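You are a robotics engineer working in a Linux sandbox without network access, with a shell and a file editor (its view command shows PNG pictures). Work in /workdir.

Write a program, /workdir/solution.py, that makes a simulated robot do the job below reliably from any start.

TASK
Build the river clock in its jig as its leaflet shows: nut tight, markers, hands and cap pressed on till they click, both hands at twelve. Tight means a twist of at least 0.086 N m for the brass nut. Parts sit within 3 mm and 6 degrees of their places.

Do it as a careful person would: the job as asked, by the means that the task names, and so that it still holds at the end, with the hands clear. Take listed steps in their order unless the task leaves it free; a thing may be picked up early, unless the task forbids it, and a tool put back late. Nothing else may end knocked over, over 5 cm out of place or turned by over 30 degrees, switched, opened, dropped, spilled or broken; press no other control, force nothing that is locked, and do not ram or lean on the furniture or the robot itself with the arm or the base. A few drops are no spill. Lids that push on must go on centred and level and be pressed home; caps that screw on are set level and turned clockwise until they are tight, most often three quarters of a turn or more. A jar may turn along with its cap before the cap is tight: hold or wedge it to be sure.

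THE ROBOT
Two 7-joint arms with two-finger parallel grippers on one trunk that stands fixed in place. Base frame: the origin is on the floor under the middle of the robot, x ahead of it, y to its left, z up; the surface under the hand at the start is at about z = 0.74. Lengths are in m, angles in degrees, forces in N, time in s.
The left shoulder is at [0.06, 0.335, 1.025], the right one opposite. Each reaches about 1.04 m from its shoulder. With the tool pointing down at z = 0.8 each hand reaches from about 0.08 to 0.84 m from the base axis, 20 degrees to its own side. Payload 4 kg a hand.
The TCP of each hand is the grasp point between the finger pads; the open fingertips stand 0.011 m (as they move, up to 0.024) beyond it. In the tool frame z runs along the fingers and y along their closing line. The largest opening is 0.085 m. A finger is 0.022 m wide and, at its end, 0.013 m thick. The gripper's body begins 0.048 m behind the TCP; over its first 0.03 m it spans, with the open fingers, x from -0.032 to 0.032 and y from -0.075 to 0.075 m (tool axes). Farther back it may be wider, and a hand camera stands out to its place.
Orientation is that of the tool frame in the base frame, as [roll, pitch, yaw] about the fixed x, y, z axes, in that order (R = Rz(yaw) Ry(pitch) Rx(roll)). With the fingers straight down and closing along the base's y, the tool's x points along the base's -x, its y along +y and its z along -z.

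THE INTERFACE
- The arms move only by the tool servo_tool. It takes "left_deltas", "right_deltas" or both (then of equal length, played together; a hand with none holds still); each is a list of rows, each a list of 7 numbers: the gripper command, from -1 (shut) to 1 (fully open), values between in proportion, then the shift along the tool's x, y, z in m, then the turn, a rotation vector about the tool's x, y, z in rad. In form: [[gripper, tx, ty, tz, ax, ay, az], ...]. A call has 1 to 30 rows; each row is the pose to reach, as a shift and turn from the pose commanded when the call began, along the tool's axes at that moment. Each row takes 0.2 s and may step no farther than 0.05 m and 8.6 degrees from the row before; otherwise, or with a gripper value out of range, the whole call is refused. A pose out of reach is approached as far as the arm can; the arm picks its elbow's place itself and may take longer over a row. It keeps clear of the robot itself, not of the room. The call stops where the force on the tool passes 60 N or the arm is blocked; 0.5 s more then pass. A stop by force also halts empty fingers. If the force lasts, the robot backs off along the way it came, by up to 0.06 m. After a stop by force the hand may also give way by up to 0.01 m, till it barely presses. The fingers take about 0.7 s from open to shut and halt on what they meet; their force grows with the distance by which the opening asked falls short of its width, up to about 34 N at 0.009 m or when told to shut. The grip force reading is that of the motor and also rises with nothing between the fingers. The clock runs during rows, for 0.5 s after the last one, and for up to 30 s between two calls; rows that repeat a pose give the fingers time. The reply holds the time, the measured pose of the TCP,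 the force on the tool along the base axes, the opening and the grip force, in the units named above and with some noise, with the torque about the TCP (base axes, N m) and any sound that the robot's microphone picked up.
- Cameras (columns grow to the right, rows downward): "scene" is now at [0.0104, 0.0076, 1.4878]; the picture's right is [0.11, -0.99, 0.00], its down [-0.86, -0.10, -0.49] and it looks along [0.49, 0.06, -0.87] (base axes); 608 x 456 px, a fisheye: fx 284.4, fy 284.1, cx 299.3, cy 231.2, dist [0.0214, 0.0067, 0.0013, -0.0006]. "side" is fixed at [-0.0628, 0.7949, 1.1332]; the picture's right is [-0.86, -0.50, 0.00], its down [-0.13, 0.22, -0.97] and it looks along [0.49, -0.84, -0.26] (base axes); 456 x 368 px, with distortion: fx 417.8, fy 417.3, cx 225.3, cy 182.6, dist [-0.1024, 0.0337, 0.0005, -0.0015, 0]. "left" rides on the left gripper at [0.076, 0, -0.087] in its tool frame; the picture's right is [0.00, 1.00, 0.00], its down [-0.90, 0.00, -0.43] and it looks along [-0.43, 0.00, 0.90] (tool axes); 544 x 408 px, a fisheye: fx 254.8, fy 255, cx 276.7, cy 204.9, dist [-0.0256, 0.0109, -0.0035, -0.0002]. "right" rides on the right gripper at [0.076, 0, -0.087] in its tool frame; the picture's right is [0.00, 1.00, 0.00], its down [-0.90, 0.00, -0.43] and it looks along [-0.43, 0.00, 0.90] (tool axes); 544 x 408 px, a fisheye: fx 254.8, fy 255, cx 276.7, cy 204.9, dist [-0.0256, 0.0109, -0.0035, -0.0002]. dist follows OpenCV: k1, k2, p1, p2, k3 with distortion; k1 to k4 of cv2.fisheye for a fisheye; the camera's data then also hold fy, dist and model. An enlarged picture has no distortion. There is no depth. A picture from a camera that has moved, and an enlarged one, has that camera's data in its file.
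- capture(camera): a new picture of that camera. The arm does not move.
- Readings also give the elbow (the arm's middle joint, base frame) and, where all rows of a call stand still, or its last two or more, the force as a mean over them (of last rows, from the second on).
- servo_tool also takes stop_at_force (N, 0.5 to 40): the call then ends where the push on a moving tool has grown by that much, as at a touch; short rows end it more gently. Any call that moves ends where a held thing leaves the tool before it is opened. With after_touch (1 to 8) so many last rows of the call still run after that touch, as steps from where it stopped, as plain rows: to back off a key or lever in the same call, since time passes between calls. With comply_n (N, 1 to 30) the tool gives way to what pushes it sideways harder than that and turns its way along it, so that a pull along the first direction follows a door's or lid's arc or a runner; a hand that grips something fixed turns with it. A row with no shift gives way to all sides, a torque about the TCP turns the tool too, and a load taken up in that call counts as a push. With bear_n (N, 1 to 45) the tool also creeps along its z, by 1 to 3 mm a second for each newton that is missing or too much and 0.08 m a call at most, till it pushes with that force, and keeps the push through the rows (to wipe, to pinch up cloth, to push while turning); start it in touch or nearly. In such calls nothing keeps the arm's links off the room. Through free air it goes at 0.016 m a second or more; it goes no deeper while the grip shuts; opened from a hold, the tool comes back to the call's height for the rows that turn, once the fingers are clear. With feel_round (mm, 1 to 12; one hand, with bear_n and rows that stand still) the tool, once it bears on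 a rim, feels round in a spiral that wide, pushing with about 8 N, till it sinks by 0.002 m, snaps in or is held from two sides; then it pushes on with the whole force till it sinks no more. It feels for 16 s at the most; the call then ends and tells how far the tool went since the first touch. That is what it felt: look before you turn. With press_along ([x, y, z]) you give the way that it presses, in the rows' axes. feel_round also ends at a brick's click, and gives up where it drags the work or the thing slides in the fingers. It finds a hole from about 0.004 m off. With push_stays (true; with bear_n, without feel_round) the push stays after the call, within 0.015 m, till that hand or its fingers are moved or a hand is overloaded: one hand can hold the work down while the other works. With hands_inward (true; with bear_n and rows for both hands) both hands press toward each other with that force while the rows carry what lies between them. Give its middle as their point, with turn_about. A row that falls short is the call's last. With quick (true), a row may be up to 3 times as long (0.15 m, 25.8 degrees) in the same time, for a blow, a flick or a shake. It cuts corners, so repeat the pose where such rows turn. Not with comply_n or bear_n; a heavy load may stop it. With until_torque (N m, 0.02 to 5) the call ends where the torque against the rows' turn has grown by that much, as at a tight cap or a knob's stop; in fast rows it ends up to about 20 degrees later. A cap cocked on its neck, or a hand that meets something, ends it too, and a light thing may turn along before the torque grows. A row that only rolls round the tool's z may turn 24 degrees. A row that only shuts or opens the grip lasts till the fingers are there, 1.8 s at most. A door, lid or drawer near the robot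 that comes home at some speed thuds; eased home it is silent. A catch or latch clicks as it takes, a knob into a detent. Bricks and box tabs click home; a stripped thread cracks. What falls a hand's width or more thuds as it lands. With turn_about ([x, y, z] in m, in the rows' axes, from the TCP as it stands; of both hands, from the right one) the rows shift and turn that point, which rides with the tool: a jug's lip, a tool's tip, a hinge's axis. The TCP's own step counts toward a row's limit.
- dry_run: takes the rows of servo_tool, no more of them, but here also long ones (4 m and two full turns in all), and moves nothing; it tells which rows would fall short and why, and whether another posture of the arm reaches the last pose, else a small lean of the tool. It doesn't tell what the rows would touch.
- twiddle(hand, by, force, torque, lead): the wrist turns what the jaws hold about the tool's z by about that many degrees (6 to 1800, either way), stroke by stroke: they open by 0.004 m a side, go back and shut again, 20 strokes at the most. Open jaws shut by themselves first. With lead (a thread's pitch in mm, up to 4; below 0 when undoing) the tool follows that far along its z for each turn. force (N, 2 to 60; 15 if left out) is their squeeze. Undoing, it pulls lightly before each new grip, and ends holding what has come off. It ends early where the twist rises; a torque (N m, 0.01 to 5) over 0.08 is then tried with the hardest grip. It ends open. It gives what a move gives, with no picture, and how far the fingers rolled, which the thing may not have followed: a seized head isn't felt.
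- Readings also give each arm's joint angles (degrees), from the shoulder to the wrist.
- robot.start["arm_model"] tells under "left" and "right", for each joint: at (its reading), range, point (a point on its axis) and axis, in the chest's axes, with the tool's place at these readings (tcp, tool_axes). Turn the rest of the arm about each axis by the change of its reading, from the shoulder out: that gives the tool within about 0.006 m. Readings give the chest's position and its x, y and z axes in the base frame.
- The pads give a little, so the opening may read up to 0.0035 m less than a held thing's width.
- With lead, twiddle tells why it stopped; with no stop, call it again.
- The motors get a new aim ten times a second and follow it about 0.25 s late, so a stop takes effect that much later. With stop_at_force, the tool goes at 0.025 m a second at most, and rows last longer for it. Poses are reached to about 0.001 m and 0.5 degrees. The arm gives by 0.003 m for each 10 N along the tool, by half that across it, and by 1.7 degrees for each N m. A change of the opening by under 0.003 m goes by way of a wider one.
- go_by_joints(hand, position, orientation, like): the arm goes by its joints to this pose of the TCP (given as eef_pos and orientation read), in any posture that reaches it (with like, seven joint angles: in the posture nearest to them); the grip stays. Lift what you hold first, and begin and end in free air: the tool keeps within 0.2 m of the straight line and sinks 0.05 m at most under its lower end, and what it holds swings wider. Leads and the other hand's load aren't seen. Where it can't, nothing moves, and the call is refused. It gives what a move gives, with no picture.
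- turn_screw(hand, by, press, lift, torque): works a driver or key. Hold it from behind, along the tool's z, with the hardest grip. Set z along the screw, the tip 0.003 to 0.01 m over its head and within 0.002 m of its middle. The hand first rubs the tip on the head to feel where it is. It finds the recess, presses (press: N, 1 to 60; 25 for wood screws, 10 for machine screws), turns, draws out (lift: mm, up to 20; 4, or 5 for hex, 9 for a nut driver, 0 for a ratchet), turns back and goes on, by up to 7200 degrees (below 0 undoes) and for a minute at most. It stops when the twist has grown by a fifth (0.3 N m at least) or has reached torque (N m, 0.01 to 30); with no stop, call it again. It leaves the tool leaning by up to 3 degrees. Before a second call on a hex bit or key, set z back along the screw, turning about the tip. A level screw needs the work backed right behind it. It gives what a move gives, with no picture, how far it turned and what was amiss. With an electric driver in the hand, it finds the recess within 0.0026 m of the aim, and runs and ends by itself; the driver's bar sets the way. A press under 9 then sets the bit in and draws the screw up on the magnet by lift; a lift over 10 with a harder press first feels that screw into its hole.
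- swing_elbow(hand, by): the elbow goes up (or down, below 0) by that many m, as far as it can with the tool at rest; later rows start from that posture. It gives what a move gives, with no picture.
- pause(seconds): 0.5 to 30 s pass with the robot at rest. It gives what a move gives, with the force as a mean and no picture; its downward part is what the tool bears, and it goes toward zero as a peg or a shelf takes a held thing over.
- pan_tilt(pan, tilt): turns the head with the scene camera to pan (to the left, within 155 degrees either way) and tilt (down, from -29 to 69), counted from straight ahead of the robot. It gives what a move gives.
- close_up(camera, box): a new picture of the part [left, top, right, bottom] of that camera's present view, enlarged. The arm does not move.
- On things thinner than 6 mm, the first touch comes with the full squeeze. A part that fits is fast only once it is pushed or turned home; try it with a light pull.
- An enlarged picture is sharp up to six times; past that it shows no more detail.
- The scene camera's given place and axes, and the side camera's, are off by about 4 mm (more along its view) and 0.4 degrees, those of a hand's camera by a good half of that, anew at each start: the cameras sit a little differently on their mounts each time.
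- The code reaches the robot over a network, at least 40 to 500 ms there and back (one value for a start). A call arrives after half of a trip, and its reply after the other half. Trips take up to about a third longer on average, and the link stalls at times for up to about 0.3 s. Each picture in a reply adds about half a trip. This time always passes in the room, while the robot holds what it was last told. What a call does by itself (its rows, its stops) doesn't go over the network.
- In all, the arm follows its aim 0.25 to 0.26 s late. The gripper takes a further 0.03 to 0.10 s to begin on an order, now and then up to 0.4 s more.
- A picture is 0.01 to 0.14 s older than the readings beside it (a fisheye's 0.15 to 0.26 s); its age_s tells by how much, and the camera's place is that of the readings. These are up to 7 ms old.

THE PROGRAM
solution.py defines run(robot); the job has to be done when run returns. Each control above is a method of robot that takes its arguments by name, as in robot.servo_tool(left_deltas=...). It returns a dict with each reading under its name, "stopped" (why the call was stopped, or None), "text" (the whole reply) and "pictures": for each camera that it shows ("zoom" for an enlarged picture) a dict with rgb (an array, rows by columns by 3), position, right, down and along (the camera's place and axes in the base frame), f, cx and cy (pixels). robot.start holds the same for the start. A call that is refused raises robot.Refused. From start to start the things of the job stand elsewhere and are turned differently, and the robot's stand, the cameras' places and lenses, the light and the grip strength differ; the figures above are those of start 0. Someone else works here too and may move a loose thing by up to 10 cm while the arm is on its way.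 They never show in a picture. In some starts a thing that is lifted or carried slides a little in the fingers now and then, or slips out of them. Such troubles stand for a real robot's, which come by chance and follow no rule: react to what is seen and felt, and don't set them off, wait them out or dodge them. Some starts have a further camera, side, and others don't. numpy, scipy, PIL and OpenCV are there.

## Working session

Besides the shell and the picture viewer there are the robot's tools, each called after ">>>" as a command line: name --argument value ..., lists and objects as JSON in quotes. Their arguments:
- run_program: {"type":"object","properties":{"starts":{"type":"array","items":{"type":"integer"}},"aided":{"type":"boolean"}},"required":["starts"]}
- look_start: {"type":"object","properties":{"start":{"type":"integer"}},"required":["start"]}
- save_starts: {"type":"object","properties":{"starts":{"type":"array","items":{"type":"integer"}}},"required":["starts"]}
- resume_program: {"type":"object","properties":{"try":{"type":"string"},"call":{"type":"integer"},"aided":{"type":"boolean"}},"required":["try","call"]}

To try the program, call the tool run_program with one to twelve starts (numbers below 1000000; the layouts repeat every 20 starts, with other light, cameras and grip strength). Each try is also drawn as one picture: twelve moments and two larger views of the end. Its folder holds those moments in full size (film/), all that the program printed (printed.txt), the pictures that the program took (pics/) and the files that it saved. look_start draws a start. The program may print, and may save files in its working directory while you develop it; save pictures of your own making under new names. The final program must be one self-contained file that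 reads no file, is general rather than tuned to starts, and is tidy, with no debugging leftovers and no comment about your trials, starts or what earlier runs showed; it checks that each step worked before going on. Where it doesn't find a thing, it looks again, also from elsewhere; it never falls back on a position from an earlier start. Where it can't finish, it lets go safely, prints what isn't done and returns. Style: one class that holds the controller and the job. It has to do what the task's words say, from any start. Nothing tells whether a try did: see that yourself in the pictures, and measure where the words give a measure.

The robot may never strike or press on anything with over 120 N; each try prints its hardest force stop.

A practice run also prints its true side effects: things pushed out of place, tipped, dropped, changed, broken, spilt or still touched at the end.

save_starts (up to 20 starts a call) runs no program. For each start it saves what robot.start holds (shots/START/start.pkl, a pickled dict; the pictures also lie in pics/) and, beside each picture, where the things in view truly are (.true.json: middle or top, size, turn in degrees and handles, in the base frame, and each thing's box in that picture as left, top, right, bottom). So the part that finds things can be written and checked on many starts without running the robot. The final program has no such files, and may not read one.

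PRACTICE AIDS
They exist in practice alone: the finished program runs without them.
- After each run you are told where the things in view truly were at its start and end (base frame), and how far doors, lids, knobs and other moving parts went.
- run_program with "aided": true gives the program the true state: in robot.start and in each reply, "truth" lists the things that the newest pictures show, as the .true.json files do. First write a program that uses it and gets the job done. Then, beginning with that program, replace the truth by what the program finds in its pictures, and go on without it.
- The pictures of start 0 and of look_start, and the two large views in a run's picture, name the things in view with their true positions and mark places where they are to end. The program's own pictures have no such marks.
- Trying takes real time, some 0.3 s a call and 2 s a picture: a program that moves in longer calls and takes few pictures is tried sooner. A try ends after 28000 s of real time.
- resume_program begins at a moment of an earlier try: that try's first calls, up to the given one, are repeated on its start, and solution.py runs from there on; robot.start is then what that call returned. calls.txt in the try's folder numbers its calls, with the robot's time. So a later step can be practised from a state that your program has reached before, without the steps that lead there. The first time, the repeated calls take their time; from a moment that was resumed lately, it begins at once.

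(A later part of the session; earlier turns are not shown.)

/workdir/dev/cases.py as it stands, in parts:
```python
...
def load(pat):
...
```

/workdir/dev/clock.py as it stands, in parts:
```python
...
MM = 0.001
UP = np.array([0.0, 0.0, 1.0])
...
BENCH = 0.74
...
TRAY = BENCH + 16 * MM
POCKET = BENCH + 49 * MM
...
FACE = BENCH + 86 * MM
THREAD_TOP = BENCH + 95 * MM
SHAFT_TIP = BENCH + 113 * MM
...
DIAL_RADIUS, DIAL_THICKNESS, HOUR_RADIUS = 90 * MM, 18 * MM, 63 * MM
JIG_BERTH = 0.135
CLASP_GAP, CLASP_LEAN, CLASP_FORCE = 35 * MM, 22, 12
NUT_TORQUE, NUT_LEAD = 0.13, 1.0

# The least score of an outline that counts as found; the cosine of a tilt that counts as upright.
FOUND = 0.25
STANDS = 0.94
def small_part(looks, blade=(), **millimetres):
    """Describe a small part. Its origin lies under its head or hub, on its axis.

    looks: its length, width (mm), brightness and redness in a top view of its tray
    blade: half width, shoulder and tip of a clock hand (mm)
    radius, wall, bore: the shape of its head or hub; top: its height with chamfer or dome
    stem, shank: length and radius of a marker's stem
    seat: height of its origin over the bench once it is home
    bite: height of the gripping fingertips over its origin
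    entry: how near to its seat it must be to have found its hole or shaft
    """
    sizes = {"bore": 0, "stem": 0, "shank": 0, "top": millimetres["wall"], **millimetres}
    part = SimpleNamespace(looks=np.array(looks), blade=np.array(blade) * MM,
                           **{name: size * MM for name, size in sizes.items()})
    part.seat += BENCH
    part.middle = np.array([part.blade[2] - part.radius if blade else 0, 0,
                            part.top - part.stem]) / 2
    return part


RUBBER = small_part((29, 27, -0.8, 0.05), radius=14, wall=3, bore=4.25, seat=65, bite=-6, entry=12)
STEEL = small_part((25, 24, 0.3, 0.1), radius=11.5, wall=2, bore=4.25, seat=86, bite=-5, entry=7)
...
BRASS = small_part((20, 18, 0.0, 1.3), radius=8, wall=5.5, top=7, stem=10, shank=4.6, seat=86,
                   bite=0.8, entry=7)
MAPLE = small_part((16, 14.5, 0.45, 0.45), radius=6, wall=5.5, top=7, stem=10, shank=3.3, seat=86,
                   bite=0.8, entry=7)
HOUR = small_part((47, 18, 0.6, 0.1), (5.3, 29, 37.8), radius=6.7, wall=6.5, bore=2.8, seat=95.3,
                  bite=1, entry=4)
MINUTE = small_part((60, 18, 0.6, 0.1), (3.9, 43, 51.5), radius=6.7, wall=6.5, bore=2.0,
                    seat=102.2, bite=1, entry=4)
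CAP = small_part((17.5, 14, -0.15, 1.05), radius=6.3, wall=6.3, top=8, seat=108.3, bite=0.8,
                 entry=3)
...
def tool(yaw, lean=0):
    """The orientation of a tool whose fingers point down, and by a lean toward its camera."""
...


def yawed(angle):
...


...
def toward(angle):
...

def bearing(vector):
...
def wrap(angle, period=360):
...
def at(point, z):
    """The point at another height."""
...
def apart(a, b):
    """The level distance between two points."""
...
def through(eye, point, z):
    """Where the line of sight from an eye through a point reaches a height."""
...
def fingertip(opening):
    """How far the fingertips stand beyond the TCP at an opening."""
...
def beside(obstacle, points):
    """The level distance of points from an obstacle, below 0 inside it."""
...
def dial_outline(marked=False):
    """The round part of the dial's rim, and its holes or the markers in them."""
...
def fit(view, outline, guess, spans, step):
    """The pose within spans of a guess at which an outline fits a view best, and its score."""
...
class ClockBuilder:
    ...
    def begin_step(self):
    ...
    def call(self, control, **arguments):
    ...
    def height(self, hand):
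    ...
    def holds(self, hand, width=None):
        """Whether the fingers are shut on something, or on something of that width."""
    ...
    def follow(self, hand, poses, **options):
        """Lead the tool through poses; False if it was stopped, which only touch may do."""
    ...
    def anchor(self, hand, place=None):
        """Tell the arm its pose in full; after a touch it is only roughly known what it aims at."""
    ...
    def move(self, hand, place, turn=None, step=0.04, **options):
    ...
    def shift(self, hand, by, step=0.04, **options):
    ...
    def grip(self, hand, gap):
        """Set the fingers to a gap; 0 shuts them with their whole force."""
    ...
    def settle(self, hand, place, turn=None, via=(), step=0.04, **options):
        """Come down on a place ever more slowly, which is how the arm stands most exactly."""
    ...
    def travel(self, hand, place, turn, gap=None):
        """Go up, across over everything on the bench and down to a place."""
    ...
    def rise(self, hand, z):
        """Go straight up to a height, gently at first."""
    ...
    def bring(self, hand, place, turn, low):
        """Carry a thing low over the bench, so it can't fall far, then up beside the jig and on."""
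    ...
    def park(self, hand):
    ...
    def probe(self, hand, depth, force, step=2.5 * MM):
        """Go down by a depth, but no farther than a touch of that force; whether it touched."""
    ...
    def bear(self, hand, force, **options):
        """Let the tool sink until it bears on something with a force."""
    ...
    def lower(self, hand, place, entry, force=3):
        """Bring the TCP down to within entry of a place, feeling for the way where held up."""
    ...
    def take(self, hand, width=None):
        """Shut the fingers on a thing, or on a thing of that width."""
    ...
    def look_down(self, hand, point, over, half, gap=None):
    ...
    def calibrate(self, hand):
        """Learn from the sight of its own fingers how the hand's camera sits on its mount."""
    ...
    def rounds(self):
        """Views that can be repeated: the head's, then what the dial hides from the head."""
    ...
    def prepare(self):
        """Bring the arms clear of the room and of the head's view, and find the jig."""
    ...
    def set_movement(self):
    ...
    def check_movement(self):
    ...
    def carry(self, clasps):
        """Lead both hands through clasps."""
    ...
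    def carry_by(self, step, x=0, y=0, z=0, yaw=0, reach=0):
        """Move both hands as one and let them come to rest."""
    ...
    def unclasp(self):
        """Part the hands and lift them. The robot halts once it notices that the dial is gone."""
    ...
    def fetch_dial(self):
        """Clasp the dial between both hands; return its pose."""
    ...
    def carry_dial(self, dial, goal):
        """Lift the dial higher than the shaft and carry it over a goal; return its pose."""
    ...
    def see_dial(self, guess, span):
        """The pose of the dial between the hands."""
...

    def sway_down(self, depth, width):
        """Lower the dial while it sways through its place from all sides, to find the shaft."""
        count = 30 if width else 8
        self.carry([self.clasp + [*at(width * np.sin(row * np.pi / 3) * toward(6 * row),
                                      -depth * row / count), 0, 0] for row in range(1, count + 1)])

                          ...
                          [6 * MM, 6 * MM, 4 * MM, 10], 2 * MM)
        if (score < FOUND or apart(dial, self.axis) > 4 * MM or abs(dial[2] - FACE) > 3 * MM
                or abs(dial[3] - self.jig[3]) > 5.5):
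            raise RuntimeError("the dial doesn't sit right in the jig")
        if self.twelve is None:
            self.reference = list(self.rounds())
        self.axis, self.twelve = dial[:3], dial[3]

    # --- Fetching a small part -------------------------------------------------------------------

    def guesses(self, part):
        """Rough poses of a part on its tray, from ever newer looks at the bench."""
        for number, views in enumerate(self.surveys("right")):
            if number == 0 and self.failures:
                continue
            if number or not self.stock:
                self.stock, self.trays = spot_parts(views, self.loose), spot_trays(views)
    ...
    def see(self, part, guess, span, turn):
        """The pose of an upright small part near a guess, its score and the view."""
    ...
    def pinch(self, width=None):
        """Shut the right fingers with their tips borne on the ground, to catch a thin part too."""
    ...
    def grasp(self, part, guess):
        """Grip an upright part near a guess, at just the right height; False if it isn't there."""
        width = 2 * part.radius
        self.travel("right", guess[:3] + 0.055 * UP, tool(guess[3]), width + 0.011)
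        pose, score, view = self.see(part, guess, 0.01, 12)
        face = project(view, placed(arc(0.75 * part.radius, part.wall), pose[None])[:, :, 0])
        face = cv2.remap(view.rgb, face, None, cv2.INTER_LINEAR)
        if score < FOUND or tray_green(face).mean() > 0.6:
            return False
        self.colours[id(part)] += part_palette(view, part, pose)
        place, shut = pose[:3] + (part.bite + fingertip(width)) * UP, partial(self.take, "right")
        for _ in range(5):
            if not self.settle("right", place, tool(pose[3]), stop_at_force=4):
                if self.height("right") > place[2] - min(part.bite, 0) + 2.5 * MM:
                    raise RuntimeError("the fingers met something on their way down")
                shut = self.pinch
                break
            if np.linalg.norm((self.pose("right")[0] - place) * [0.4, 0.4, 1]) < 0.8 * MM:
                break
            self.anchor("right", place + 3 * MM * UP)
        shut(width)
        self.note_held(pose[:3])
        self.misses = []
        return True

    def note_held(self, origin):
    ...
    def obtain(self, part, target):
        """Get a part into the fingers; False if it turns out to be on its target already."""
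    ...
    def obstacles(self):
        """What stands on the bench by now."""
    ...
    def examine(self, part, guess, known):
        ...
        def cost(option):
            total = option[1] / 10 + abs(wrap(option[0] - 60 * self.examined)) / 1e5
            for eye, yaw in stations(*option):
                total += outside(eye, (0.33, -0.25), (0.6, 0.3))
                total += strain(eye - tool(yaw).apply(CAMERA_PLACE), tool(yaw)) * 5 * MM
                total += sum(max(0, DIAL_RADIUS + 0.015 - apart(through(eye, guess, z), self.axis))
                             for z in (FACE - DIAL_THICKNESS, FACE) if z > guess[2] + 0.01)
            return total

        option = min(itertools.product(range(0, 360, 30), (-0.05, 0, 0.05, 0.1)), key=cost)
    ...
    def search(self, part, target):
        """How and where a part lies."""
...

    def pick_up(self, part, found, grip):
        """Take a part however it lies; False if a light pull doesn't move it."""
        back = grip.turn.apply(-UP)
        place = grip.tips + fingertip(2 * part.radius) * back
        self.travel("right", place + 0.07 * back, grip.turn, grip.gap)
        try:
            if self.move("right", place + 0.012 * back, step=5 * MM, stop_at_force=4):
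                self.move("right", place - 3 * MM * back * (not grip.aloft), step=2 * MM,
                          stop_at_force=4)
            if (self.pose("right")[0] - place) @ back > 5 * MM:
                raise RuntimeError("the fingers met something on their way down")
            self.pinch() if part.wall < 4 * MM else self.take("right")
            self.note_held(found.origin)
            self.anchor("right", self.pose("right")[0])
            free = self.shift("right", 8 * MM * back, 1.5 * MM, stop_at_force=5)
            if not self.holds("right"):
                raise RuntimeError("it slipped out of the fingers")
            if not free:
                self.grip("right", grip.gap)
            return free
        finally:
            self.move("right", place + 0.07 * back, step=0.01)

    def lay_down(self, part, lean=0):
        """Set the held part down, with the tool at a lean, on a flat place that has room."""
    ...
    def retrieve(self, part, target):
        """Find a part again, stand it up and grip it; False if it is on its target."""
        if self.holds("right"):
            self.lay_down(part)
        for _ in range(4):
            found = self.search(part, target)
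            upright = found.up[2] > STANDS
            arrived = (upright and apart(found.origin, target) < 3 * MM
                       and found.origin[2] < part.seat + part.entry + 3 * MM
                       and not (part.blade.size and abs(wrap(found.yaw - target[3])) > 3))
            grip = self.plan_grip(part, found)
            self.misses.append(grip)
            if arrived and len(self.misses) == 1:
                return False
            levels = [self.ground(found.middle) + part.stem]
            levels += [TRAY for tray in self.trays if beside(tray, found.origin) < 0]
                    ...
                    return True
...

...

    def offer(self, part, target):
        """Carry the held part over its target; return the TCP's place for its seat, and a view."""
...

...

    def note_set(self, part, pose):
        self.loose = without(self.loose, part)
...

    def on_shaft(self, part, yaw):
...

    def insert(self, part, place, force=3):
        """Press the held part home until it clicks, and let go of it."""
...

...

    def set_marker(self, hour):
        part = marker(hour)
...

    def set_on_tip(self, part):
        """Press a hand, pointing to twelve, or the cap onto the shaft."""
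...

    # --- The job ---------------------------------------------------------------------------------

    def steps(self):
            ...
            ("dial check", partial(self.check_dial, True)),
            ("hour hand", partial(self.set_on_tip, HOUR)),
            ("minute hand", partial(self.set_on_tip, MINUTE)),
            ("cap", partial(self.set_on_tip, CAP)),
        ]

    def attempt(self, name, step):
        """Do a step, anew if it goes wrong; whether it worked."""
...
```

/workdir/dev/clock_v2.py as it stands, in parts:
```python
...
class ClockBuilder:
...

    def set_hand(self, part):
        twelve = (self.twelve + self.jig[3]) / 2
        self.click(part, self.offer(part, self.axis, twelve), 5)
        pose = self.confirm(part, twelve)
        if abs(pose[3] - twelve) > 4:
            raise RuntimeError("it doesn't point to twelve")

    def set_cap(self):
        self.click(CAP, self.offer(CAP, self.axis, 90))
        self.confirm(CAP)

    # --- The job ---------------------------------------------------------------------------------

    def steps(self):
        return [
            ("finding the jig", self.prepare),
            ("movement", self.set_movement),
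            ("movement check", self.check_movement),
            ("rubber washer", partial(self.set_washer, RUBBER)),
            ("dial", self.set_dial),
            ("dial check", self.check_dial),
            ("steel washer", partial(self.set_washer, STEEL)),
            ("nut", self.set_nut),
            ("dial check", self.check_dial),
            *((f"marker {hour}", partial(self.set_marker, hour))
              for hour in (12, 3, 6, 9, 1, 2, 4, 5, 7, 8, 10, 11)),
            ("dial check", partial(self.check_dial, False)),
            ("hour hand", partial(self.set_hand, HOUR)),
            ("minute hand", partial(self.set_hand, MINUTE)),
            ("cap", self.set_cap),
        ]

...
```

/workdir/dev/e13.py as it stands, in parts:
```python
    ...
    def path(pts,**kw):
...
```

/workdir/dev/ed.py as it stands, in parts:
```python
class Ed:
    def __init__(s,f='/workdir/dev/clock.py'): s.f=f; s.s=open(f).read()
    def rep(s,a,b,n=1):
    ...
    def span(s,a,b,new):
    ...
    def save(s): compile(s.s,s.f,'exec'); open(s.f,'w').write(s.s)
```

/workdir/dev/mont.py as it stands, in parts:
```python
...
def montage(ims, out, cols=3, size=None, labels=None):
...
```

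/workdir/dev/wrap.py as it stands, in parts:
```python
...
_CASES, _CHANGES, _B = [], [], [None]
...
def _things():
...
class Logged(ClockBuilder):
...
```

```bash
cd /workdir; cat /tmp/t.py; ls runs | tail -20; cat dev/tr.sh; grep -n "== step 22" -A 48 runs/042_start7/trace.txt | cut -c1-190
```

```text
import os, resource
def run(robot):
    b = _B[0] = Logged(robot); n = int(os.getcwd().split('start')[-1]) if 'start' in os.getcwd() else int(robot.start['left_eef_pos'][0] * 1e4)
    rng = np.random.default_rng(n); s = b.state
    def true(name):
        b.call('close_up', camera='right', box=[150, 60, 400, 330])
        return next((t for t in _things() if name in t['name']), None)
    def close(gaps, **o):
        rows = b.rows('right', [b.aim['right']] * len(gaps))
        for r, g in zip(rows['right_deltas'], gaps): r[0] = 2 * g / 0.085 - 1
        b.call('servo_tool', **rows, **o); b.gap['right'] = gaps[-1]
    try:
        b.prepare()
        if n % 4 == 3:
            b.set_movement(); b.check_movement(); b.twelve = b.jig[3]
            for part in (HOUR, MINUTE):
                b.begin_step(); target = b.on_shaft(part, b.jig[3]); b.set_on_tip(part)
                for by, lim in ((12, 0.05), (-12, 0.15)):
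                    pose = b.confirm(part, target); print('yaw', pose[3].round(1))
                    b.grasp(part, pose); place, turn = b.aim['right']
                    r = b.call('servo_tool', **b.rows('right', line('right', [(place, turn), (place, yawed(by / 3) * turn), (place, yawed(by * 2 / 3) * turn), (place, yawed(by) * turn)], MM) + [(place, yawed(by) * turn)] * 3), until_torque=lim)
                    print(' turned', by, r['stopped'], s['right_moment'], s['right_orientation']); b.aim['right'] = b.pose('right'); b.release(part); b.aim['right'] = (b.aim['right'][0], tool(0))
                print('yaw', b.confirm(part, target)[3].round(1))
            return
        b.axis = b.jig[:3]; b.look_down("right", at(b.jig, POCKET), 0.217, 0.12); b.calibrate("right")
        b.obtain(STEEL, None)
        spot = np.array([0.33, 0.07, BENCH]) if n % 2 else at(b.trays[0].centre, HOLDER)
        if not n % 2: spot = np.array([0.5, -0.4, BENCH])
        b.travel('right', spot + 0.035 * UP, tool(90)); b.probe('right', 0.02, 3); b.grip('right', 0.034)
        for k in range(11):
            b.travel('right', at(spot, BENCH + 0.075), tool(90), 0.031); t = true('steel')
            if t is None or t['tilt'] not in (0, 180) and 3 < t['tilt'] < 177: print('ENDS', t and (t['centre'], t['tilt'])); break
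            spot = at(t['centre'], BENCH)
            lean = rng.choice([0, 0, 0, 12, 30]); press = rng.choice([-0.5, 1, 4, 12, 25]); end = rng.choice([22.4, 21.8, 21, 20]); slow = rng.choice([1, 8])
            turn = tool(90, lean); corner = turn.apply([-11 * MM * (lean > 0), 0, fingertip(0.023)])
            ahead = turn.apply([1, 0, 0]) * [1, 1, 0] * (-2 * MM * (lean > 0))
            b.settle('right', spot + ahead + 4 * MM * UP - corner, turn)
            if press > 0: b.follow('right', [b.aim['right']] * 15, bear_n=max(press, 2), press_along=turn.inv().apply(-UP).tolist()); b.aim['right'] = (at(b.aim['right'][0], b.height('right') - press * 0.3 * MM), turn); b.anchor('right')
            else: b.bear('right', 2); b.anchor('right', b.aim['right'][0] + 0.8 * MM * UP)
            z0, f0 = b.height('right'), s['right_ft_force'][2]
            close(list(np.linspace(0.027, end * MM, slow + 1)[1:]) + [end * MM] * 4)
            line_ = f"lean {lean} press {press} end {end} slow {slow}: F {f0:.0f}>{s['right_ft_force'][2]:.0f} dz {(b.height('right') - z0) / MM:.1f} op {s['right_opening'] / MM:.1f} g {s['right_grasp_force']}"
            try: b.shift('right', (0.012 + press * 0.3 * MM) * UP, 2 * MM); b.shift('right', 0.01 * UP)
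            except RuntimeError: line_ += ' lost'
            t = true('steel'); up = t and t['centre'][2] > BENCH + 0.014
            print(line_, f"| op {s['right_opening'] / MM:.1f}", 'HELD' if up else '', t and t['tilt'])
            if up: b.probe('right', 0.03, 2, 2 * MM)
            b.grip('right', 0.034); b.shift('right', 0.02 * UP)
    except Exception: print(_tb.format_exc()[-500:])
    finally: print('t', s['t'], 'MB', resource.getrusage(resource.RUSAGE_SELF).ru_maxrss // 1024, os.getcwd())
033_start6
034_start4
035_start4
036_start4
037_start4
038_start4
039_start4
040_start4
041_start4
042_start7
042_start8
042_start9
043_start9
044_start0
044_start11
044_start12
044_start3
044_start4
044_start5
044_start6
#!/bin/bash
# tr.sh run first_step last_step
sed -n "/== step $2 /,/== step $3 /p" /workdir/runs/$1/trace.txt | sed 's/stopped in row/row/; s/(right hand)://; s/the right tool went since the first touch/went/; s/ 180.0,/ 180,/' | cut -c1-${4:-170}
460:== step 22 hour hand after call 523
461-524 t1282.6 settle<travel r [554.5 -227.6 811.3] 180.2,0.2,-5.6 F[-0.6 -0.5 -0.6] op24.9
462-    FIT#83 see<grasp score 0.64 at [559.6 -226.3 756.0] yaw -10.5 d [5.0 0.8 0.0] -4.8
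463-526 t1285.8 settle<grasp r [559.5 -226.1 781.0] 180.1,0.2,-10.2 F[0.3 -0.4 -0.1] op24.9
464-527 t1287.1 grip<take r [559.7 -226.1 781.2] 180.1,0.1,-10.2 F[-0.3 0.4 -0.4] op13.3
465-528 t1288.7 rise<bring r [560.0 -226.8 794.1] 180.1,0.1,-10.2 F[0.9 0.0 0.1] op13.3
466-530 t1295.1 settle<bring r [463.7 71.2 890.2] 180.1,-0.1,0.5 F[-0.2 0.1 -0.4] op13.3
467-531 t1296.4 settle<bring r [463.7 71.2 890.3] 180.1,-0.1,0.5 F[-0.4 0.3 -0.4] op13.3
468-    FIT#84 see<offer score 0.34 at [464.1 71.1 865.1] yaw -10.8 d [0.4 -0.2 0.0] -11.1
469-533 t1298.3 offer<offer r [465.3 71.0 890.4] 180.0,0.0,11.2 F[0.3 0.0 -0.4] op13.3
470-534 t1299.6 lower<insert r [462.0 70.6 882.0] 180.0,-0.1,11.8 F[0.7 0.3 0.6] op13.3
471-535 t1303.4 bear<lower r [464.3 70.6 862.1] 180.0,-0.2,11.7 F[1.2 -2.7 3.7] op13.3
472-537 t1306.9 shift<probe r [464.3 70.5 862.3] 180.0,-0.4,11.8 F[-1.0 -0.8 2.0] op13.3 stopped in row 9 (right hand): touch
473-538 t1308.2 grip<release r [463.4 71.0 861.2] 180.0,0.2,11.8 F[-0.4 -0.4 -0.3] op19.4
474-539 t1309.9 rise<travel r [463.7 70.6 915.6] 180.1,0.1,11.8 F[-0.1 -0.1 0.2] op19.4
475-541 t1313.2 settle<travel r [463.9 70.8 879.6] 180.0,0.1,0.2 F[0.7 -0.1 -0.5] op6.2
476-542 t1316.9 shift<probe r [463.7 70.6 866.5] 180.1,0.0,0.2 F[-2.7 -2.8 13.5] op6.2 heard: snap
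477-543 t1318.6 rise<confirm r [463.0 71.0 883.1] 180.0,0.1,0.2 F[-0.6 -0.1 0.9] op6.2
478-545 t1321.5 settle<confirm r [465.3 71.2 887.9] 180.0,0.1,0.2 F[-0.2 -0.3 -0.3] op33.9
479-    FIT#85 see<confirm score 0.49 at [463.7 71.3 835.3] yaw 17.3 d [-0.6 0.2 0.0] 17.0
480-!!  hour hand RuntimeError("it doesn't point to twelve")
481-547 t1324.3 settle<confirm r [465.3 71.2 888.0] 180.0,0.1,0.2 F[0.2 0.9 -0.1] op33.9
482-    FIT#86 see<confirm score 0.50 at [463.8 71.2 835.3] yaw 17.4 d [-0.5 0.1 0.0] 17.2
483-!!  hour hand RuntimeError("it doesn't point to twelve")
484-549 t1327.2 settle<confirm r [465.3 71.2 888.0] 180.0,0.1,0.2 F[-0.7 -0.3 0.1] op33.9
485-    FIT#87 see<confirm score 0.49 at [463.7 71.2 835.3] yaw 17.4 d [-0.6 0.1 0.0] 17.2
486-!!  hour hand RuntimeError("it doesn't point to twelve")
487-551 t1329.9 settle<confirm r [465.3 71.2 888.0] 180.0,0.1,0.2 F[-0.5 0.5 0.3] op33.9
488-    FIT#88 see<confirm score 0.50 at [463.8 71.2 835.3] yaw 17.4 d [-0.5 0.1 0.0] 17.2
489-!!  hour hand RuntimeError("it doesn't point to twelve")
490-553 t1332.7 settle<confirm r [465.3 71.2 888.0] 180.0,0.1,0.2 F[-1.0 -0.6 -0.5] op33.9
491-    FIT#89 see<confirm score 0.49 at [463.8 71.2 835.3] yaw 17.4 d [-0.5 0.1 0.0] 17.2
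492-!!  hour hand RuntimeError("it doesn't point to twelve")
493-555 t1335.5 settle<confirm r [465.3 71.2 888.0] 180.0,0.1,0.2 F[-0.5 1.2 0.6] op33.9
494-    FIT#90 see<confirm score 0.49 at [463.7 71.2 835.3] yaw 17.4 d [-0.6 0.1 0.0] 17.2
495-!!  hour hand RuntimeError("it doesn't point to twelve")
496-557 t1338.0 settle<confirm r [465.3 71.2 888.0] 180.0,0.1,0.2 F[0.3 -0.2 -0.5] op33.9
497-    FIT#91 see<confirm score 0.50 at [463.8 71.2 835.3] yaw 17.4 d [-0.5 0.1 0.0] 17.2
498-!!  hour hand RuntimeError("it doesn't point to twelve")
499-559 t1340.9 settle<confirm r [465.3 71.2 888.0] 180.0,0.1,0.2 F[0.6 0.4 0.2] op33.9
500-    FIT#92 see<confirm score 0.49 at [463.7 71.2 835.3] yaw 17.6 d [-0.6 0.1 0.0] 17.3
501-!!  hour hand RuntimeError("it doesn't point to twelve")
502-== step 23 clearing the right hand after call 560
503-561 t1343.2 rise<park r [464.9 71.0 914.6] 180.0,0.0,0.2 F[0.6 0.2 0.0] op33.9
504-563 t1348.3 park<clear_away r [448.4 -270.5 1041.4] 180.2,-0.1,89.8 F[0.4 0.0 0.0] op33.9
505-== step 24 clearing the left hand after call 563
```

```bash
cd /workdir; cat dev/ov.py; ls runs/042_start7/pics | tail -30; grep -h "see<offer" -B0 runs/*/trace.txt | awk '$NF!=0.0' | cut -c1-140 | tail -40
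```

```text
"""ov.py run pattern [cols] [size]: montage of the fit overlays"""
import sys,pickle,re,cv2,numpy as np,glob
sys.path.insert(0,'/workdir/dev')
from mont import montage
sel=[]
for d in sorted(glob.glob(f'/workdir/runs/{sys.argv[1]}')):
    sel+=[(d.split('start')[-1]+':'+n,b) for n,b in pickle.load(open(d+'/dev.pkl','rb'))['ov'] if re.search(sys.argv[2],n)]
print(len(sel))
montage([cv2.imdecode(np.frombuffer(b,'u1'),1)[...,::-1] for _,b in sel],'/tmp/m.png',int(sys.argv[3]) if len(sys.argv)>3 else 5,int(sys.argv[4]) if len(sys.argv)>4 else None,[n for n,_ in sel])
541_zoom.json
541_zoom.png
549_zoom.json
549_zoom.png
558_zoom.json
558_zoom.png
566_zoom.json
566_zoom.png
575_zoom.json
575_zoom.png
577_zoom.json
577_zoom.png
584_zoom.json
584_zoom.png
599_zoom.json
599_zoom.png
601_zoom.json
601_zoom.png
603_zoom.json
603_zoom.png
605_zoom.json
605_zoom.png
607_zoom.json
607_zoom.png
609_zoom.json
609_zoom.png
611_zoom.json
611_zoom.png
613_zoom.json
613_zoom.png
--
--
--
--
--
--
--
--
--
--
--
--
--
--
    FIT#84 see<offer score 0.34 at [464.1 71.1 865.1] yaw -10.8 d [0.4 -0.2 0.0] -11.1
--
--
--
--
--
--
--
--
--
--
--
--
--
--
--
--
--
--
--
--
--
--
--
--
--
```

```bash
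cd /workdir; grep "see<offer" runs/*/trace.txt | grep -v " 0.0$" | cut -c1-140 | tail -40; python3 dev/ov.py '0[34]*' '(hour|minute) hand see<?(offer)?.*' 6 260; python3 - <<'E'
import pickle,glob
for d in sorted(glob.glob('/workdir/runs/042_start7')):
    print([n for n,b in pickle.load(open(d+'/dev.pkl','rb'))['ov']][-12:])
E
```

```text
runs/029_start0/trace.txt:    FIT#76 see<offer score 0.39 at [465.1 70.4 868.0] yaw 1.4 d [2.4 0.8 0.0] 1.7
runs/029_start0/trace.txt:    FIT#79 see<offer score 0.43 at [462.6 71.4 867.9] yaw -2.6 d [-1.2 0.7 0.0] -2.2
runs/029_start10/trace.txt:    FIT#72 see<offer score 0.43 at [466.6 68.0 868.4] yaw 0.9 d [-0.3 -0.3 0.0] 0.1
runs/029_start10/trace.txt:    FIT#75 see<offer score 0.45 at [466.3 69.1 868.5] yaw 2.3 d [0.6 -0.4 0.0] 1.6
runs/033_start1/trace.txt:    FIT#75 see<offer score 0.38 at [465.7 70.3 864.8] yaw -0.5 d [0.2 0.6 0.0] -0.3
runs/033_start1/trace.txt:    FIT#78 see<offer score 0.42 at [464.9 70.6 865.3] yaw -1.4 d [0.8 -0.6 0.0] -1.2
runs/033_start3/trace.txt:    FIT#74 see<offer score 0.41 at [466.5 69.7 864.5] yaw -1.9 d [-1.9 -0.8 0.0] 0.3
runs/033_start3/trace.txt:    FIT#77 see<offer score 0.49 at [465.6 67.9 863.4] yaw -1.5 d [-0.1 -0.9 0.0] 0.6
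runs/033_start4/trace.txt:    FIT#75 see<offer score 0.43 at [465.8 68.6 864.1] yaw -1.7 d [0.6 0.0 0.0] -1.9
runs/033_start4/trace.txt:    FIT#78 see<offer score 0.45 at [466.4 70.3 864.7] yaw -1.5 d [-1.1 0.8 0.0] -1.7
runs/033_start5/trace.txt:    FIT#79 see<offer score 0.36 at [465.8 70.2 864.5] yaw -11.3 d [0.3 0.1 0.0] -12.3
runs/033_start5/trace.txt:    FIT#82 see<offer score 0.44 at [465.6 69.8 864.5] yaw -0.3 d [0.8 -0.3 0.0] -1.3
runs/033_start6/trace.txt:    FIT#75 see<offer score 0.42 at [463.2 69.8 863.8] yaw 0.8 d [-0.2 -0.1 0.0] 0.6
runs/033_start6/trace.txt:    FIT#78 see<offer score 0.43 at [465.4 70.1 865.2] yaw 2.4 d [1.5 -1.2 0.0] 2.2
runs/042_start7/trace.txt:    FIT#84 see<offer score 0.34 at [464.1 71.1 865.1] yaw -10.8 d [0.4 -0.2 0.0] -11.1
['81 marker 2 set_marker 0.45', '82 dial check check_dial 0.39', '83 hour hand grasp 0.64', '84 hour hand offer 0.34', '85 hour hand confirm 0.49', '86 hour hand confirm 0.50', '87 hour hand confirm 0.49', '88 hour hand confirm 0.50', '89 hour hand confirm 0.49', '90 hour hand confirm 0.49', '91 hour hand confirm 0.50', '92 hour hand confirm 0.49']Traceback (most recent call last):
  File "/workdir/dev/ov.py", line 7, in <module>
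    sel+=[(d.split('start')[-1]+':'+n,b) for n,b in pickle.load(open(d+'/dev.pkl','rb'))['ov'] if re.search(sys.argv[2],n)]
                                                                ~~~~^^^^^^^^^^^^^^^^^^^
FileNotFoundError: [Errno 2] No such file or directory: '/workdir/runs/030_start0/dev.pkl'
```

```bash
cd /workdir; python3 - <<'E'
import pickle,glob,sys,cv2,numpy as np
sys.path.insert(0,'dev')
from mont import montage
ims=[];names=[]
for d in ['033_start5','042_start7','033_start6']:
    for n,b in pickle.load(open('runs/'+d+'/dev.pkl','rb'))['ov']:
        if 'hour hand' in n and len([x for x in names if x.startswith(d)])<3:
            ims.append(cv2.imdecode(np.frombuffer(b,'u1'),1)[...,::-1]); names.append(d+' '+n)
montage(ims,'/tmp/m.png',3,400,names)
E
```

```text
(no output)
```

View /tmp/m.png

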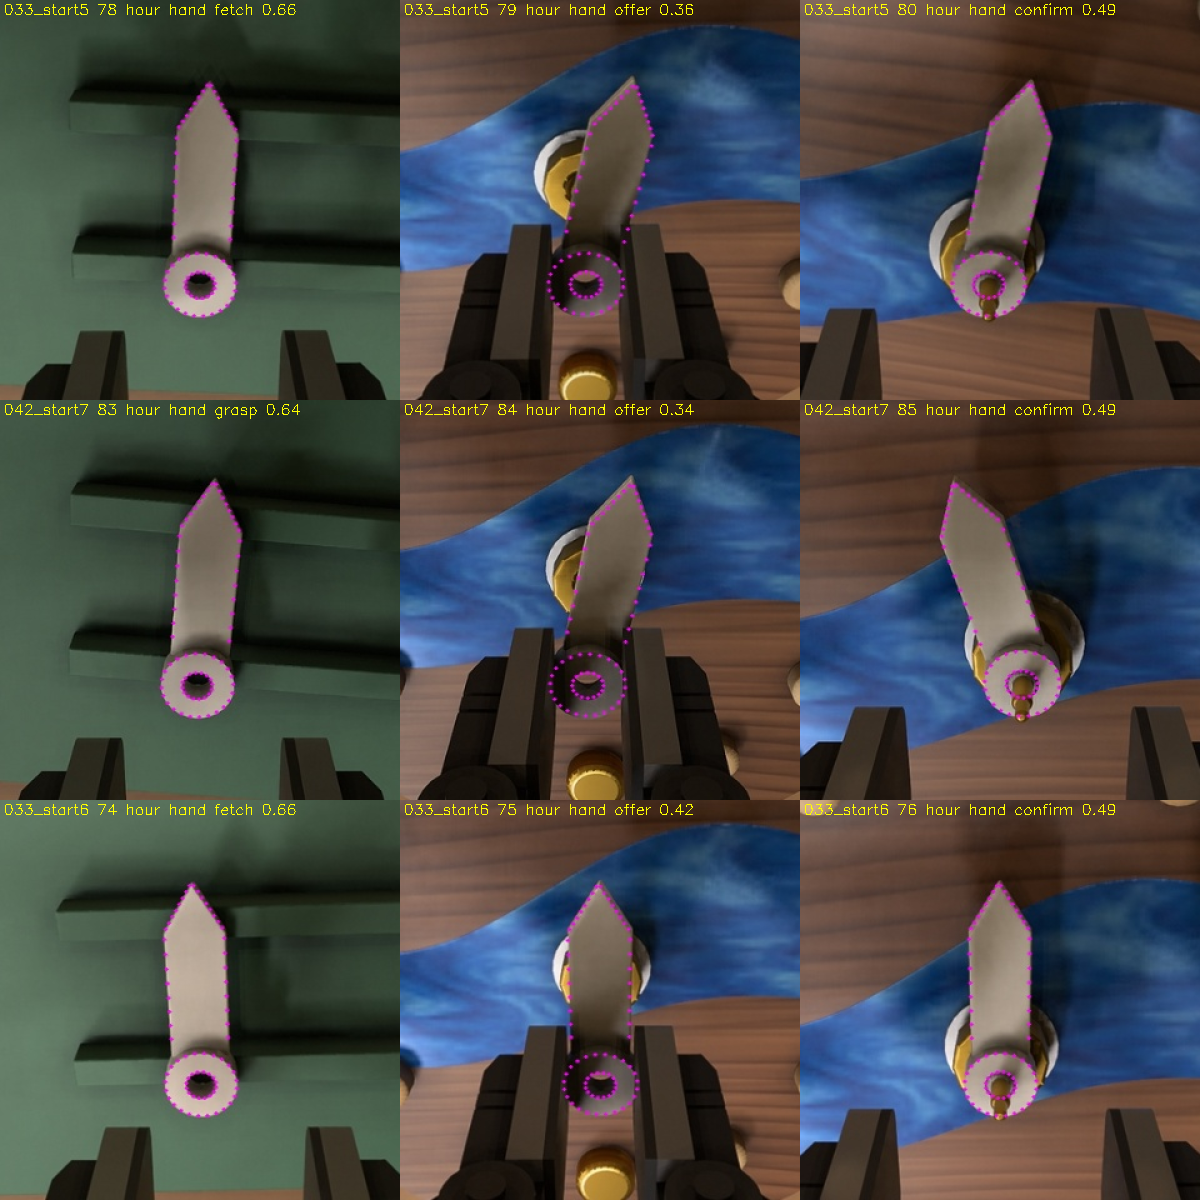

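```bash
cd /workdir; cp dev/clock.py dev/clock_v4.py; cat dev/ed.py; cat > /tmp/e1.py <<'E'
import sys; sys.path.insert(0,'/workdir/dev')
from ed import Ed
e=Ed('/workdir/dev/clock.py')
e.rep('''CLASP_GAP, CLASP_LEAN, CLASP_FORCE = 35 * MM, 22, 12
NUT_TORQUE, NUT_LEAD = 0.13, 1.0
''','''CLASP_GAP, CLASP_LEAN, CLASP_FORCE = 35 * MM, 22, 12
PIN_ROOM = 1.5 * MM
NUT_TORQUE, NUT_LEAD = 0.13, 1.0
PRESS_FORCE = 17
''')
e.rep('''                   bite=0.8, entry=7)
MAPLE''','''                   bite=0.8, entry=8.3)
MAPLE''')
e.rep('''                   bite=0.8, entry=7)
HOUR''','''                   bite=0.8, entry=8.3)
HOUR''')
# dial
a=e.s.index('    def sway_down(self') if hasattr(e,'s') else None
e.span('    def sway_down(self','    # --- Fetching a small part','''    def align_dial(self, dial):
        """Carry the dial over the shaft and turn it like the jig; return its pose."""
        dial = self.carry_dial(dial, [*self.axis, self.jig[3]])
        for _ in range(4):
            x, y, _ = self.axis - dial[:3]
            yaw = self.jig[3] - dial[3]
            if np.hypot(x, y) < MM and abs(yaw) < 0.7:
                break
            self.carry_by(2 * MM, x, y, yaw=yaw)
            dial = self.see_dial(dial + [x, y, 0, yaw], 4 * MM)
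        return dial

    def sway_down(self, depth, width, twist):
        """Lower the dial while it sways through its place from all sides and turns to and fro."""
        rows = np.arange(1, 31 if width else 13)
        swing = np.sin(rows * np.pi / 3)
        self.carry([self.clasp + [*at(width * out * toward(6 * row), -depth * row / len(rows)),
                                  twist * out, 0] for row, out in zip(rows, swing)])

    def lower_dial(self, dial):
        """Bring the dial down, clear of the pins; return its pose and whether it found the thread."""
        step = THREAD_TOP + DIAL_THICKNESS
        self.carry_by(2 * MM, z=step + 5 * MM - dial[2])
        dial[2], held_up, threaded = step + 5 * MM, False, False
        while dial[2] > FACE + 3 * MM and dial[2] - self.clasp[2] < DIAL_THICKNESS + 0.02:
            depth = min(0.011, dial[2] - FACE + 2 * MM)
            self.sway_down(depth, 3 * MM * (held_up or not threaded), threaded)
            before, dial = dial[2], dial - [0, 0, depth, 0]
            with suppress(RuntimeError):
                dial = self.see_dial(dial + [0, 0, depth / 2, 0], 3 * MM)
            held_up = before - dial[2] < depth / 2
            if not threaded and dial[2] < step - 3 * MM:
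                self.carry_by(MM, *PIN_ROOM * toward(self.jig[3])[:2])
                threaded = True
        return dial, threaded

    def set_dial(self):
        try:
            home = self.fetch_dial()
            dial, threaded = self.lower_dial(self.align_dial(home))
            if not threaded:
                dial = self.carry_dial(dial, home)
                self.carry_by(3 * MM, z=max(home[2] - dial[2], BENCH + 0.012 - self.clasp[2]))
                raise RuntimeError("it didn't go down to its seat")
        finally:
            if self.clasp is not None:
                self.unclasp()
        self.park("left")

    def nudge_dial(self):
        """Press the dial's flat side down and away from the pins, on which it may have caught."""
        way = toward(self.jig[3])
        self.travel("right", at(self.axis, FACE + 0.025 + fingertip(0)) - 0.042 * way, tool(90), 0)
        self.probe("right", 0.027, 3)
        place, turn = self.aim["right"]
        self.follow("right", [(place + row * 0.2 * MM * way, turn) for row in range(20)], bear_n=8)
        self.anchor("right", self.pose("right")[0])

    def check_dial(self, marked=False):
        if self.failures and self.twelve is None:
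            self.nudge_dial()
        view = self.look_down("right", at(self.axis, FACE), 0.217, 0.115, 0.03)
        dial, score = fit(view, dial_outline(marked), [*at(self.axis, FACE), self.jig[3]],
                          [6 * MM, 6 * MM, 4 * MM, 10], 2 * MM)
        if (score < FOUND or apart(dial, self.axis) > 4 * MM or abs(dial[2] - FACE) > 3 * MM
                or abs(dial[3] - self.jig[3]) > 5.5):
            raise RuntimeError("the dial doesn't sit right in the jig")
        if self.twelve is None:
            self.reference = list(self.rounds())
        self.axis, self.twelve = dial[:3], dial[3]

''')
e.rep('''        for _ in range(5):
            if not self.settle("right", place, tool(pose[3]), stop_at_force=4):''','''        for again in range(5):
            if again:
                self.anchor("right", place + 3 * MM * UP)
            if not self.settle("right", place, tool(pose[3]), stop_at_force=4):''')
e.rep('''                break
            self.anchor("right", place + 3 * MM * UP)
        shut(width)''','''                break
        shut(width)''')
e.rep('''            self.note_held(found.origin)
            self.anchor("right", self.pose("right")[0])
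            free = self.shift("right", 8 * MM * back, 1.5 * MM, stop_at_force=5)
            if not self.holds("right"):
                raise RuntimeError("it slipped out of the fingers")
            if not free:
                self.grip("right", grip.gap)
            return free
''','''            self.note_held(found.origin)
            free = self.state["right_opening"] < grip.gap - 8.5 * MM and self.comes_loose(back)
            if not free:
                self.grip("right", grip.gap)
            return free
''')
e.rep('''    def pick_up(self, part, found, grip):''','''    def comes_loose(self, way):
        """Draw what the fingers hold a little way, and ease it back unless it comes freely."""
        start = self.pose("right")[0]
        self.anchor("right", start)
        self.shift("right", 3 * MM * way, MM)
        pull = -(self.call("pause", seconds=1)["right_ft_force"] @ way)
        if not self.holds("right"):
            raise RuntimeError("it slipped out of the fingers")
        if pull > 1.3:
            self.move("right", start, step=MM)
        return pull <= 1.3

    def pick_up(self, part, found, grip):''')
e.rep('''                total += sum(max(0, DIAL_RADIUS + 0.015 - apart(through(eye, guess, z), self.axis))
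                             for z in (FACE - DIAL_THICKNESS, FACE) if z > guess[2] + 0.01)
''','''                total += sum(max(0, DIAL_RADIUS + 0.015 - apart(through(eye, guess, z), self.axis))
                             for z in (FACE - DIAL_THICKNESS, FACE)
                             if z > guess[2] + 0.01 and self.twelve is not None)
''')
e.rep('''            self.lay_down(part)
        for _ in range(4):
            found = self.search(part, target)
            upright = found.up[2] > STANDS
            arrived = (upright and apart(found.origin, target) < 3 * MM
                       and found.origin[2] < part.seat + part.entry + 3 * MM
                       and not (part.blade.size and abs(wrap(found.yaw - target[3])) > 3))
''','''            self.lay_down(part)
        elif part.thin and self.laid is None and self.see_seated(part, target, FOUND) is not None:
            return False
        for _ in range(4):
            found = self.search(part, target)
            upright = found.up[2] > STANDS
            arrived = ((upright or part.stem) and apart(found.origin, target) < 3.5 * MM
                       and found.origin[2] - part.seat < MM + (not part.thin) * part.entry + 2 * MM)
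''')
e.rep('''            self.pinch() if part.wall < 4 * MM else self.take("right")''','''            self.pinch() if part.thin else self.take("right")''')
e.rep('''    part.seat += BENCH
''','''    part.seat += BENCH
    part.thin = part.wall < 4 * MM
''')
e.span('    def offer(self','    def note_set(self','''    def straighten(self, part, target):
        """Turn a held clock hand to its target's yaw; return a part's offset and a view of it."""
        tcp, turn = self.pose("right")
        offset = turn.apply(self.in_hand)
        held, score, view = self.see(part, [*(tcp + offset), bearing(turn.apply([1, 0, 0]))],
                                     3 * MM, 15)
        if score > FOUND:
            offset = held[:3] - view.tcp
        if part.blade.size:
            self.move("right", self.aim["right"][0],
                      yawed(wrap(target[3] - held[3])) * turn if score > FOUND else tool(target[3]))
        return offset, view

    def offer(self, part, target):
        """Carry the held part over its target; return the TCP's place for its seat, and a view."""
        drop = self.in_hand[2]
        self.bring("right", at(target, SHAFT_TIP + 0.012 + part.stem + drop), tool(target[3]),
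                   TRAY + 0.014 + max(part.stem, -part.bite / 2) + drop)
        if part.stem:
            self.settle("right", at(target, FACE + 0.012 + part.stem + drop))
        if not self.holds("right", 2 * part.radius):
            raise RuntimeError("it slipped out of the fingers")
        offset, view = self.straighten(part, target)
        return at(target[:3] - offset, part.seat + drop), view

    def release(self, part):
        self.grip("right", 2 * part.radius + 5.5 * MM)
        self.laid = None

    def see_seated(self, part, target, least, turn=12):
        """The pose of a part on the shaft as seen from above, or None if it isn't there."""
        gap, over = 2 * part.radius + 0.02, at(target, SHAFT_TIP + 0.035)
        if apart(self.aim["right"][0], target) > 0.01:
            self.travel("right", over, tool(target[3]), gap)
        else:
            self.rise("right", SHAFT_TIP + 0.03)
            self.gap["right"] = gap
            self.settle("right", over, tool(target[3]) if part.blade.size else None)
        pose, score, _ = self.see(part, target, 4 * MM, turn)
        return pose if score > least and apart(pose, target) < 2.5 * MM else None

    def confirm(self, part, target, turn=12):
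        pose = self.see_seated(part, target, 0.6 * FOUND, turn)
        if pose is None:
            raise RuntimeError("it doesn't sit on the shaft")
        return pose

''')
e.span('    def insert(self','    def set_marker(self','''    def push(self):
        """Press on, yielding sideways, unless the part has clicked."""
        if not self.clicks:
            self.bear("right", PRESS_FORCE + 3 * min(self.failures, 4), comply_n=1.5)

    def insert(self, part, place, force=3):
        """Press the held part home and let go of it. A grip across the first frees a jam."""
        self.lower("right", place, part.entry, force)
        self.push()
        for turn in (-90, 90):
            if not (self.clicks or self.holds("right")):
                raise RuntimeError("it slipped out of the fingers")
            if not (self.clicks or part.blade.size):
                self.release(part)
                self.move("right", self.aim["right"][0], yawed(turn) * self.aim["right"][1])
                self.take("right")
                self.push()
        self.release(part)

    def press(self, part, target):
        """Press a part home with the fingertips, unless it has clicked."""
        if not self.clicks:
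            gap = 2 * part.bore + MM if part.bore else 0
            seated = part.seat + part.top + fingertip(gap)
            self.travel("right", at(target, seated + 0.014), tool(target[3]), gap)
            if not self.probe("right", 0.017, 3, 1.5 * MM):
                raise RuntimeError("it isn't in its place")
            self.push()
            if not self.clicks and abs(self.height("right") - seated) > MM:
                raise RuntimeError("it didn't click")

''')
e.span('    def set_on_tip(self','    # --- The job ---','''    def set_hand(self, part):
        target = self.on_shaft(part, self.jig[3] + (self.twelve - self.jig[3]) / 2)
        if self.obtain(part, target):
            self.insert(part, self.offer(part, target)[0], 5)
        for _ in range(5):
            pose = self.confirm(part, target, 180)
            pose[3] = wrap(pose[3])
            if abs(pose[3] - target[3]) > 2.5:
                if self.grasp(part, pose):
                    self.straighten(part, target)
                    self.push()
                    self.release(part)
            elif self.clicks:
                return self.note_set(part, target)
            else:
                self.press(part, target)
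                self.clicks = 1
        raise RuntimeError("it doesn't point to twelve")

    def set_cap(self):
        target = self.on_shaft(CAP, 90)
        if self.obtain(CAP, target):
            self.insert(CAP, self.offer(CAP, target)[0])
        self.press(CAP, target)
        self.confirm(CAP, target)
        self.note_set(CAP, target)

''')
e.rep('partial(self.set_on_tip, HOUR)','partial(self.set_hand, HOUR)')
e.rep('partial(self.set_on_tip, MINUTE)','partial(self.set_hand, MINUTE)')
e.rep('partial(self.set_on_tip, CAP)','self.set_cap')
e.save()
E
python3 /tmp/e1.py; python3 -c "import sys; sys.path.insert(0,'dev'); import clock"; grep -h "see<confirm" -B12 runs/0[34]*/trace.txt >/dev/null; for f in runs/033* runs/042*; do sed -n '/== step 3 /,/== step 4 /p' $f/trace.txt | grep "see<confirm" | cut -c1-90; done
```

```text
class Ed:
    def __init__(s,f='/workdir/dev/clock.py'): s.f=f; s.s=open(f).read()
    def rep(s,a,b,n=1):
        assert s.s.count(a)==n,(a,s.s.count(a)); s.s=s.s.replace(a,b)
    def span(s,a,b,new):
        i=s.s.index(a); j=s.s.index(b,i); s.s=s.s[:i]+new+s.s[j:]
    def save(s): compile(s.s,s.f,'exec'); open(s.f,'w').write(s.s)
    FIT#14 see<confirm score 0.32 at [463.2 70.5 805.0] yaw 0.0 d [-0.7 0.6 0.0] 0.0
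    FIT#14 see<confirm score 0.34 at [465.0 69.6 805.0] yaw 0.0 d [1.1 0.2 0.0] 0.0
    FIT#14 see<confirm score 0.35 at [464.5 71.5 805.0] yaw 0.0 d [-0.4 1.1 0.0] 0.0
    FIT#14 see<confirm score 0.32 at [465.5 71.0 805.0] yaw 0.0 d [-0.2 0.3 0.0] 0.0
    FIT#14 see<confirm score 0.33 at [465.1 69.1 805.0] yaw 0.0 d [0.4 -0.2 0.0] 0.0
    FIT#14 see<confirm score 0.34 at [465.1 70.1 805.0] yaw 90.0 d [1.6 -1.0 0.0] 0.0
    FIT#14 see<confirm score 0.35 at [463.1 70.1 805.0] yaw 90.0 d [-0.5 0.0 0.0] 0.0
    FIT#14 see<confirm score 0.30 at [466.3 71.3 805.0] yaw 90.0 d [0.6 0.8 0.0] 0.0
```

```bash
cd /workdir; cat > /tmp/t.py <<'E'
import os, resource
def run(robot):
    global PIN_ROOM
    b = _B[0] = Logged(robot); n = int(os.getcwd().split('start')[-1]); _STEP[0] = 'x'
    rng = np.random.default_rng(n); s = b.state
    def true(name):
        b.call('close_up', camera='right', box=[150, 60, 400, 330])
        return next((t for t in _things() if name in t['name']), None)
    def close(gaps, **o):
        rows = b.rows('right', [b.aim['right']] * len(gaps))
        for r, g in zip(rows['right_deltas'], gaps): r[0] = 2 * g / 0.085 - 1
        b.call('servo_tool', **rows, **o); b.gap['right'] = gaps[-1]
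    try:
        b.prepare()
        if n in (3, 7):
            b.set_movement(); b.check_movement(); b.twelve = b.jig[3]
            b.see_seated(RUBBER, b.on_shaft(RUBBER, 90), 0)
            for part in (HOUR, MINUTE):
                b.begin_step(); target = b.on_shaft(part, b.jig[3]); b.set_hand(part)
                for by, lim in ((12, 0.05), (-12, 0.15)):
                    pose = b.confirm(part, target, 40); print('yaw', pose[3].round(1))
                    b.grasp(part, pose); place, turn = b.aim['right']
                    r = b.call('servo_tool', **b.rows('right', [(place, yawed(by * k / 8) * turn) for k in (1, 2, 3, 4, 5, 6, 7, 8, 8, 8, 8)]), until_torque=lim)
                    print(' turned', by, r['stopped'], s['right_moment'], s['right_orientation']); b.aim['right'] = b.pose('right'); b.release(part); b.aim['right'] = (b.aim['right'][0], tool(s['right_orientation'][2]))
                print('yaw', b.confirm(part, target, 40)[3].round(1), [(t['name'], t['yaw']) for t in _things() if 'move' in t['name']])
            return
        if n in (1, 2, 8, 9):
            b.set_movement(); b.check_movement()
            if n > 2: PIN_ROOM = -2.5 * MM
            else:
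                old = b.carry_by
                def carry_by(step, *a, **k):
                    if step != MM: return old(step, *a, **k)
                    for i in range(4):
                        t = true('movement'); print(i, np.add(s['left_ft_force'], s['right_ft_force']).round(1), t and (t['centre'], t['tilt'])); old(MM, MM)
                    old(MM, -2.5 * MM)
                b.carry_by = carry_by
            b.attempt('dial', b.set_dial); b.attempt('dial check', b.check_dial)
            return
        b.axis = b.jig[:3]; b.look_down("right", at(b.jig, POCKET), 0.217, 0.12); b.calibrate("right")
        b.obtain(STEEL, None)
        spot = max((np.array([x, y, BENCH]) for x in np.arange(0.33, 0.62, 0.01) for y in np.arange(-0.3, -0.05, 0.01)), key=lambda p: min(beside(o, p) / (1 + 2 * (o.top > BENCH + 0.03)) for o in b.obstacles()))
        print('spot', spot)
        b.travel('right', spot + 0.035 * UP, tool(90)); b.probe('right', 0.02, 3); b.grip('right', 0.034)
        for k in range(13):
            b.travel('right', at(spot, BENCH + 0.075), tool(90), 0.031); t = true('steel')
            if t is None or 3 < t['tilt'] < 177: print('ENDS', t and (t['centre'], t['tilt'])); break
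            spot = at(t['centre'], BENCH)
            lean = rng.choice([0, 0, 0, 10]); press = rng.choice([-0.5, 2, 6, 15]); end = rng.choice([22.2, 21.5, 20.5, 19, 16]); slow = rng.choice([1, 8])
            turn = tool(90, lean); corner = turn.apply([-11 * MM * (lean > 0), 0, fingertip(0.023)])
            ahead = turn.apply([1, 0, 0]) * [1, 1, 0] * (-2 * MM * (lean > 0))
            b.settle('right', spot + ahead + 4 * MM * UP - corner, turn)
            if press > 0: b.follow('right', [b.aim['right']] * 15, bear_n=max(press, 2), press_along=turn.inv().apply(-UP).tolist()); b.aim['right'] = (at(b.aim['right'][0], b.height('right') - press * 0.3 * MM), turn); b.anchor('right')
            else: b.bear('right', 2); b.anchor('right', b.aim['right'][0] + 0.8 * MM * UP)
            z0, f0 = b.height('right'), s['right_ft_force'][2]
            close(list(np.linspace(0.027, end * MM, slow + 1)[1:]) + [end * MM] * 4)
            line_ = f"l{lean} p{press} e{end} s{slow}: z {(z0 - BENCH) / MM:.1f} F {f0:.0f}>{s['right_ft_force'][2]:.0f} dz {(b.height('right') - z0) / MM:.1f} op {s['right_opening'] / MM:.1f} g {s['right_grasp_force']}"
            try: b.shift('right', (0.012 + press * 0.3 * MM) * UP, 2 * MM); b.shift('right', 0.01 * UP)
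            except RuntimeError: line_ += ' lost'
            t = true('steel'); up = t and t['centre'][2] > BENCH + 0.014
            print(line_, f"| op {s['right_opening'] / MM:.1f}", 'HELD' if up else '', t and t['tilt'])
            if up: b.probe('right', 0.03, 2, 2 * MM)
            b.grip('right', 0.034); b.shift('right', 0.02 * UP)
    except Exception: print(_tb.format_exc()[-500:])
    finally:
        print('t', s['t']); _pk.dump(dict(ov=_OV), open('dev.pkl', 'wb'))
E
EXTRA=/tmp/t.py DROP=zzz python3 dev/mk.py
```

```text
(no output)
```

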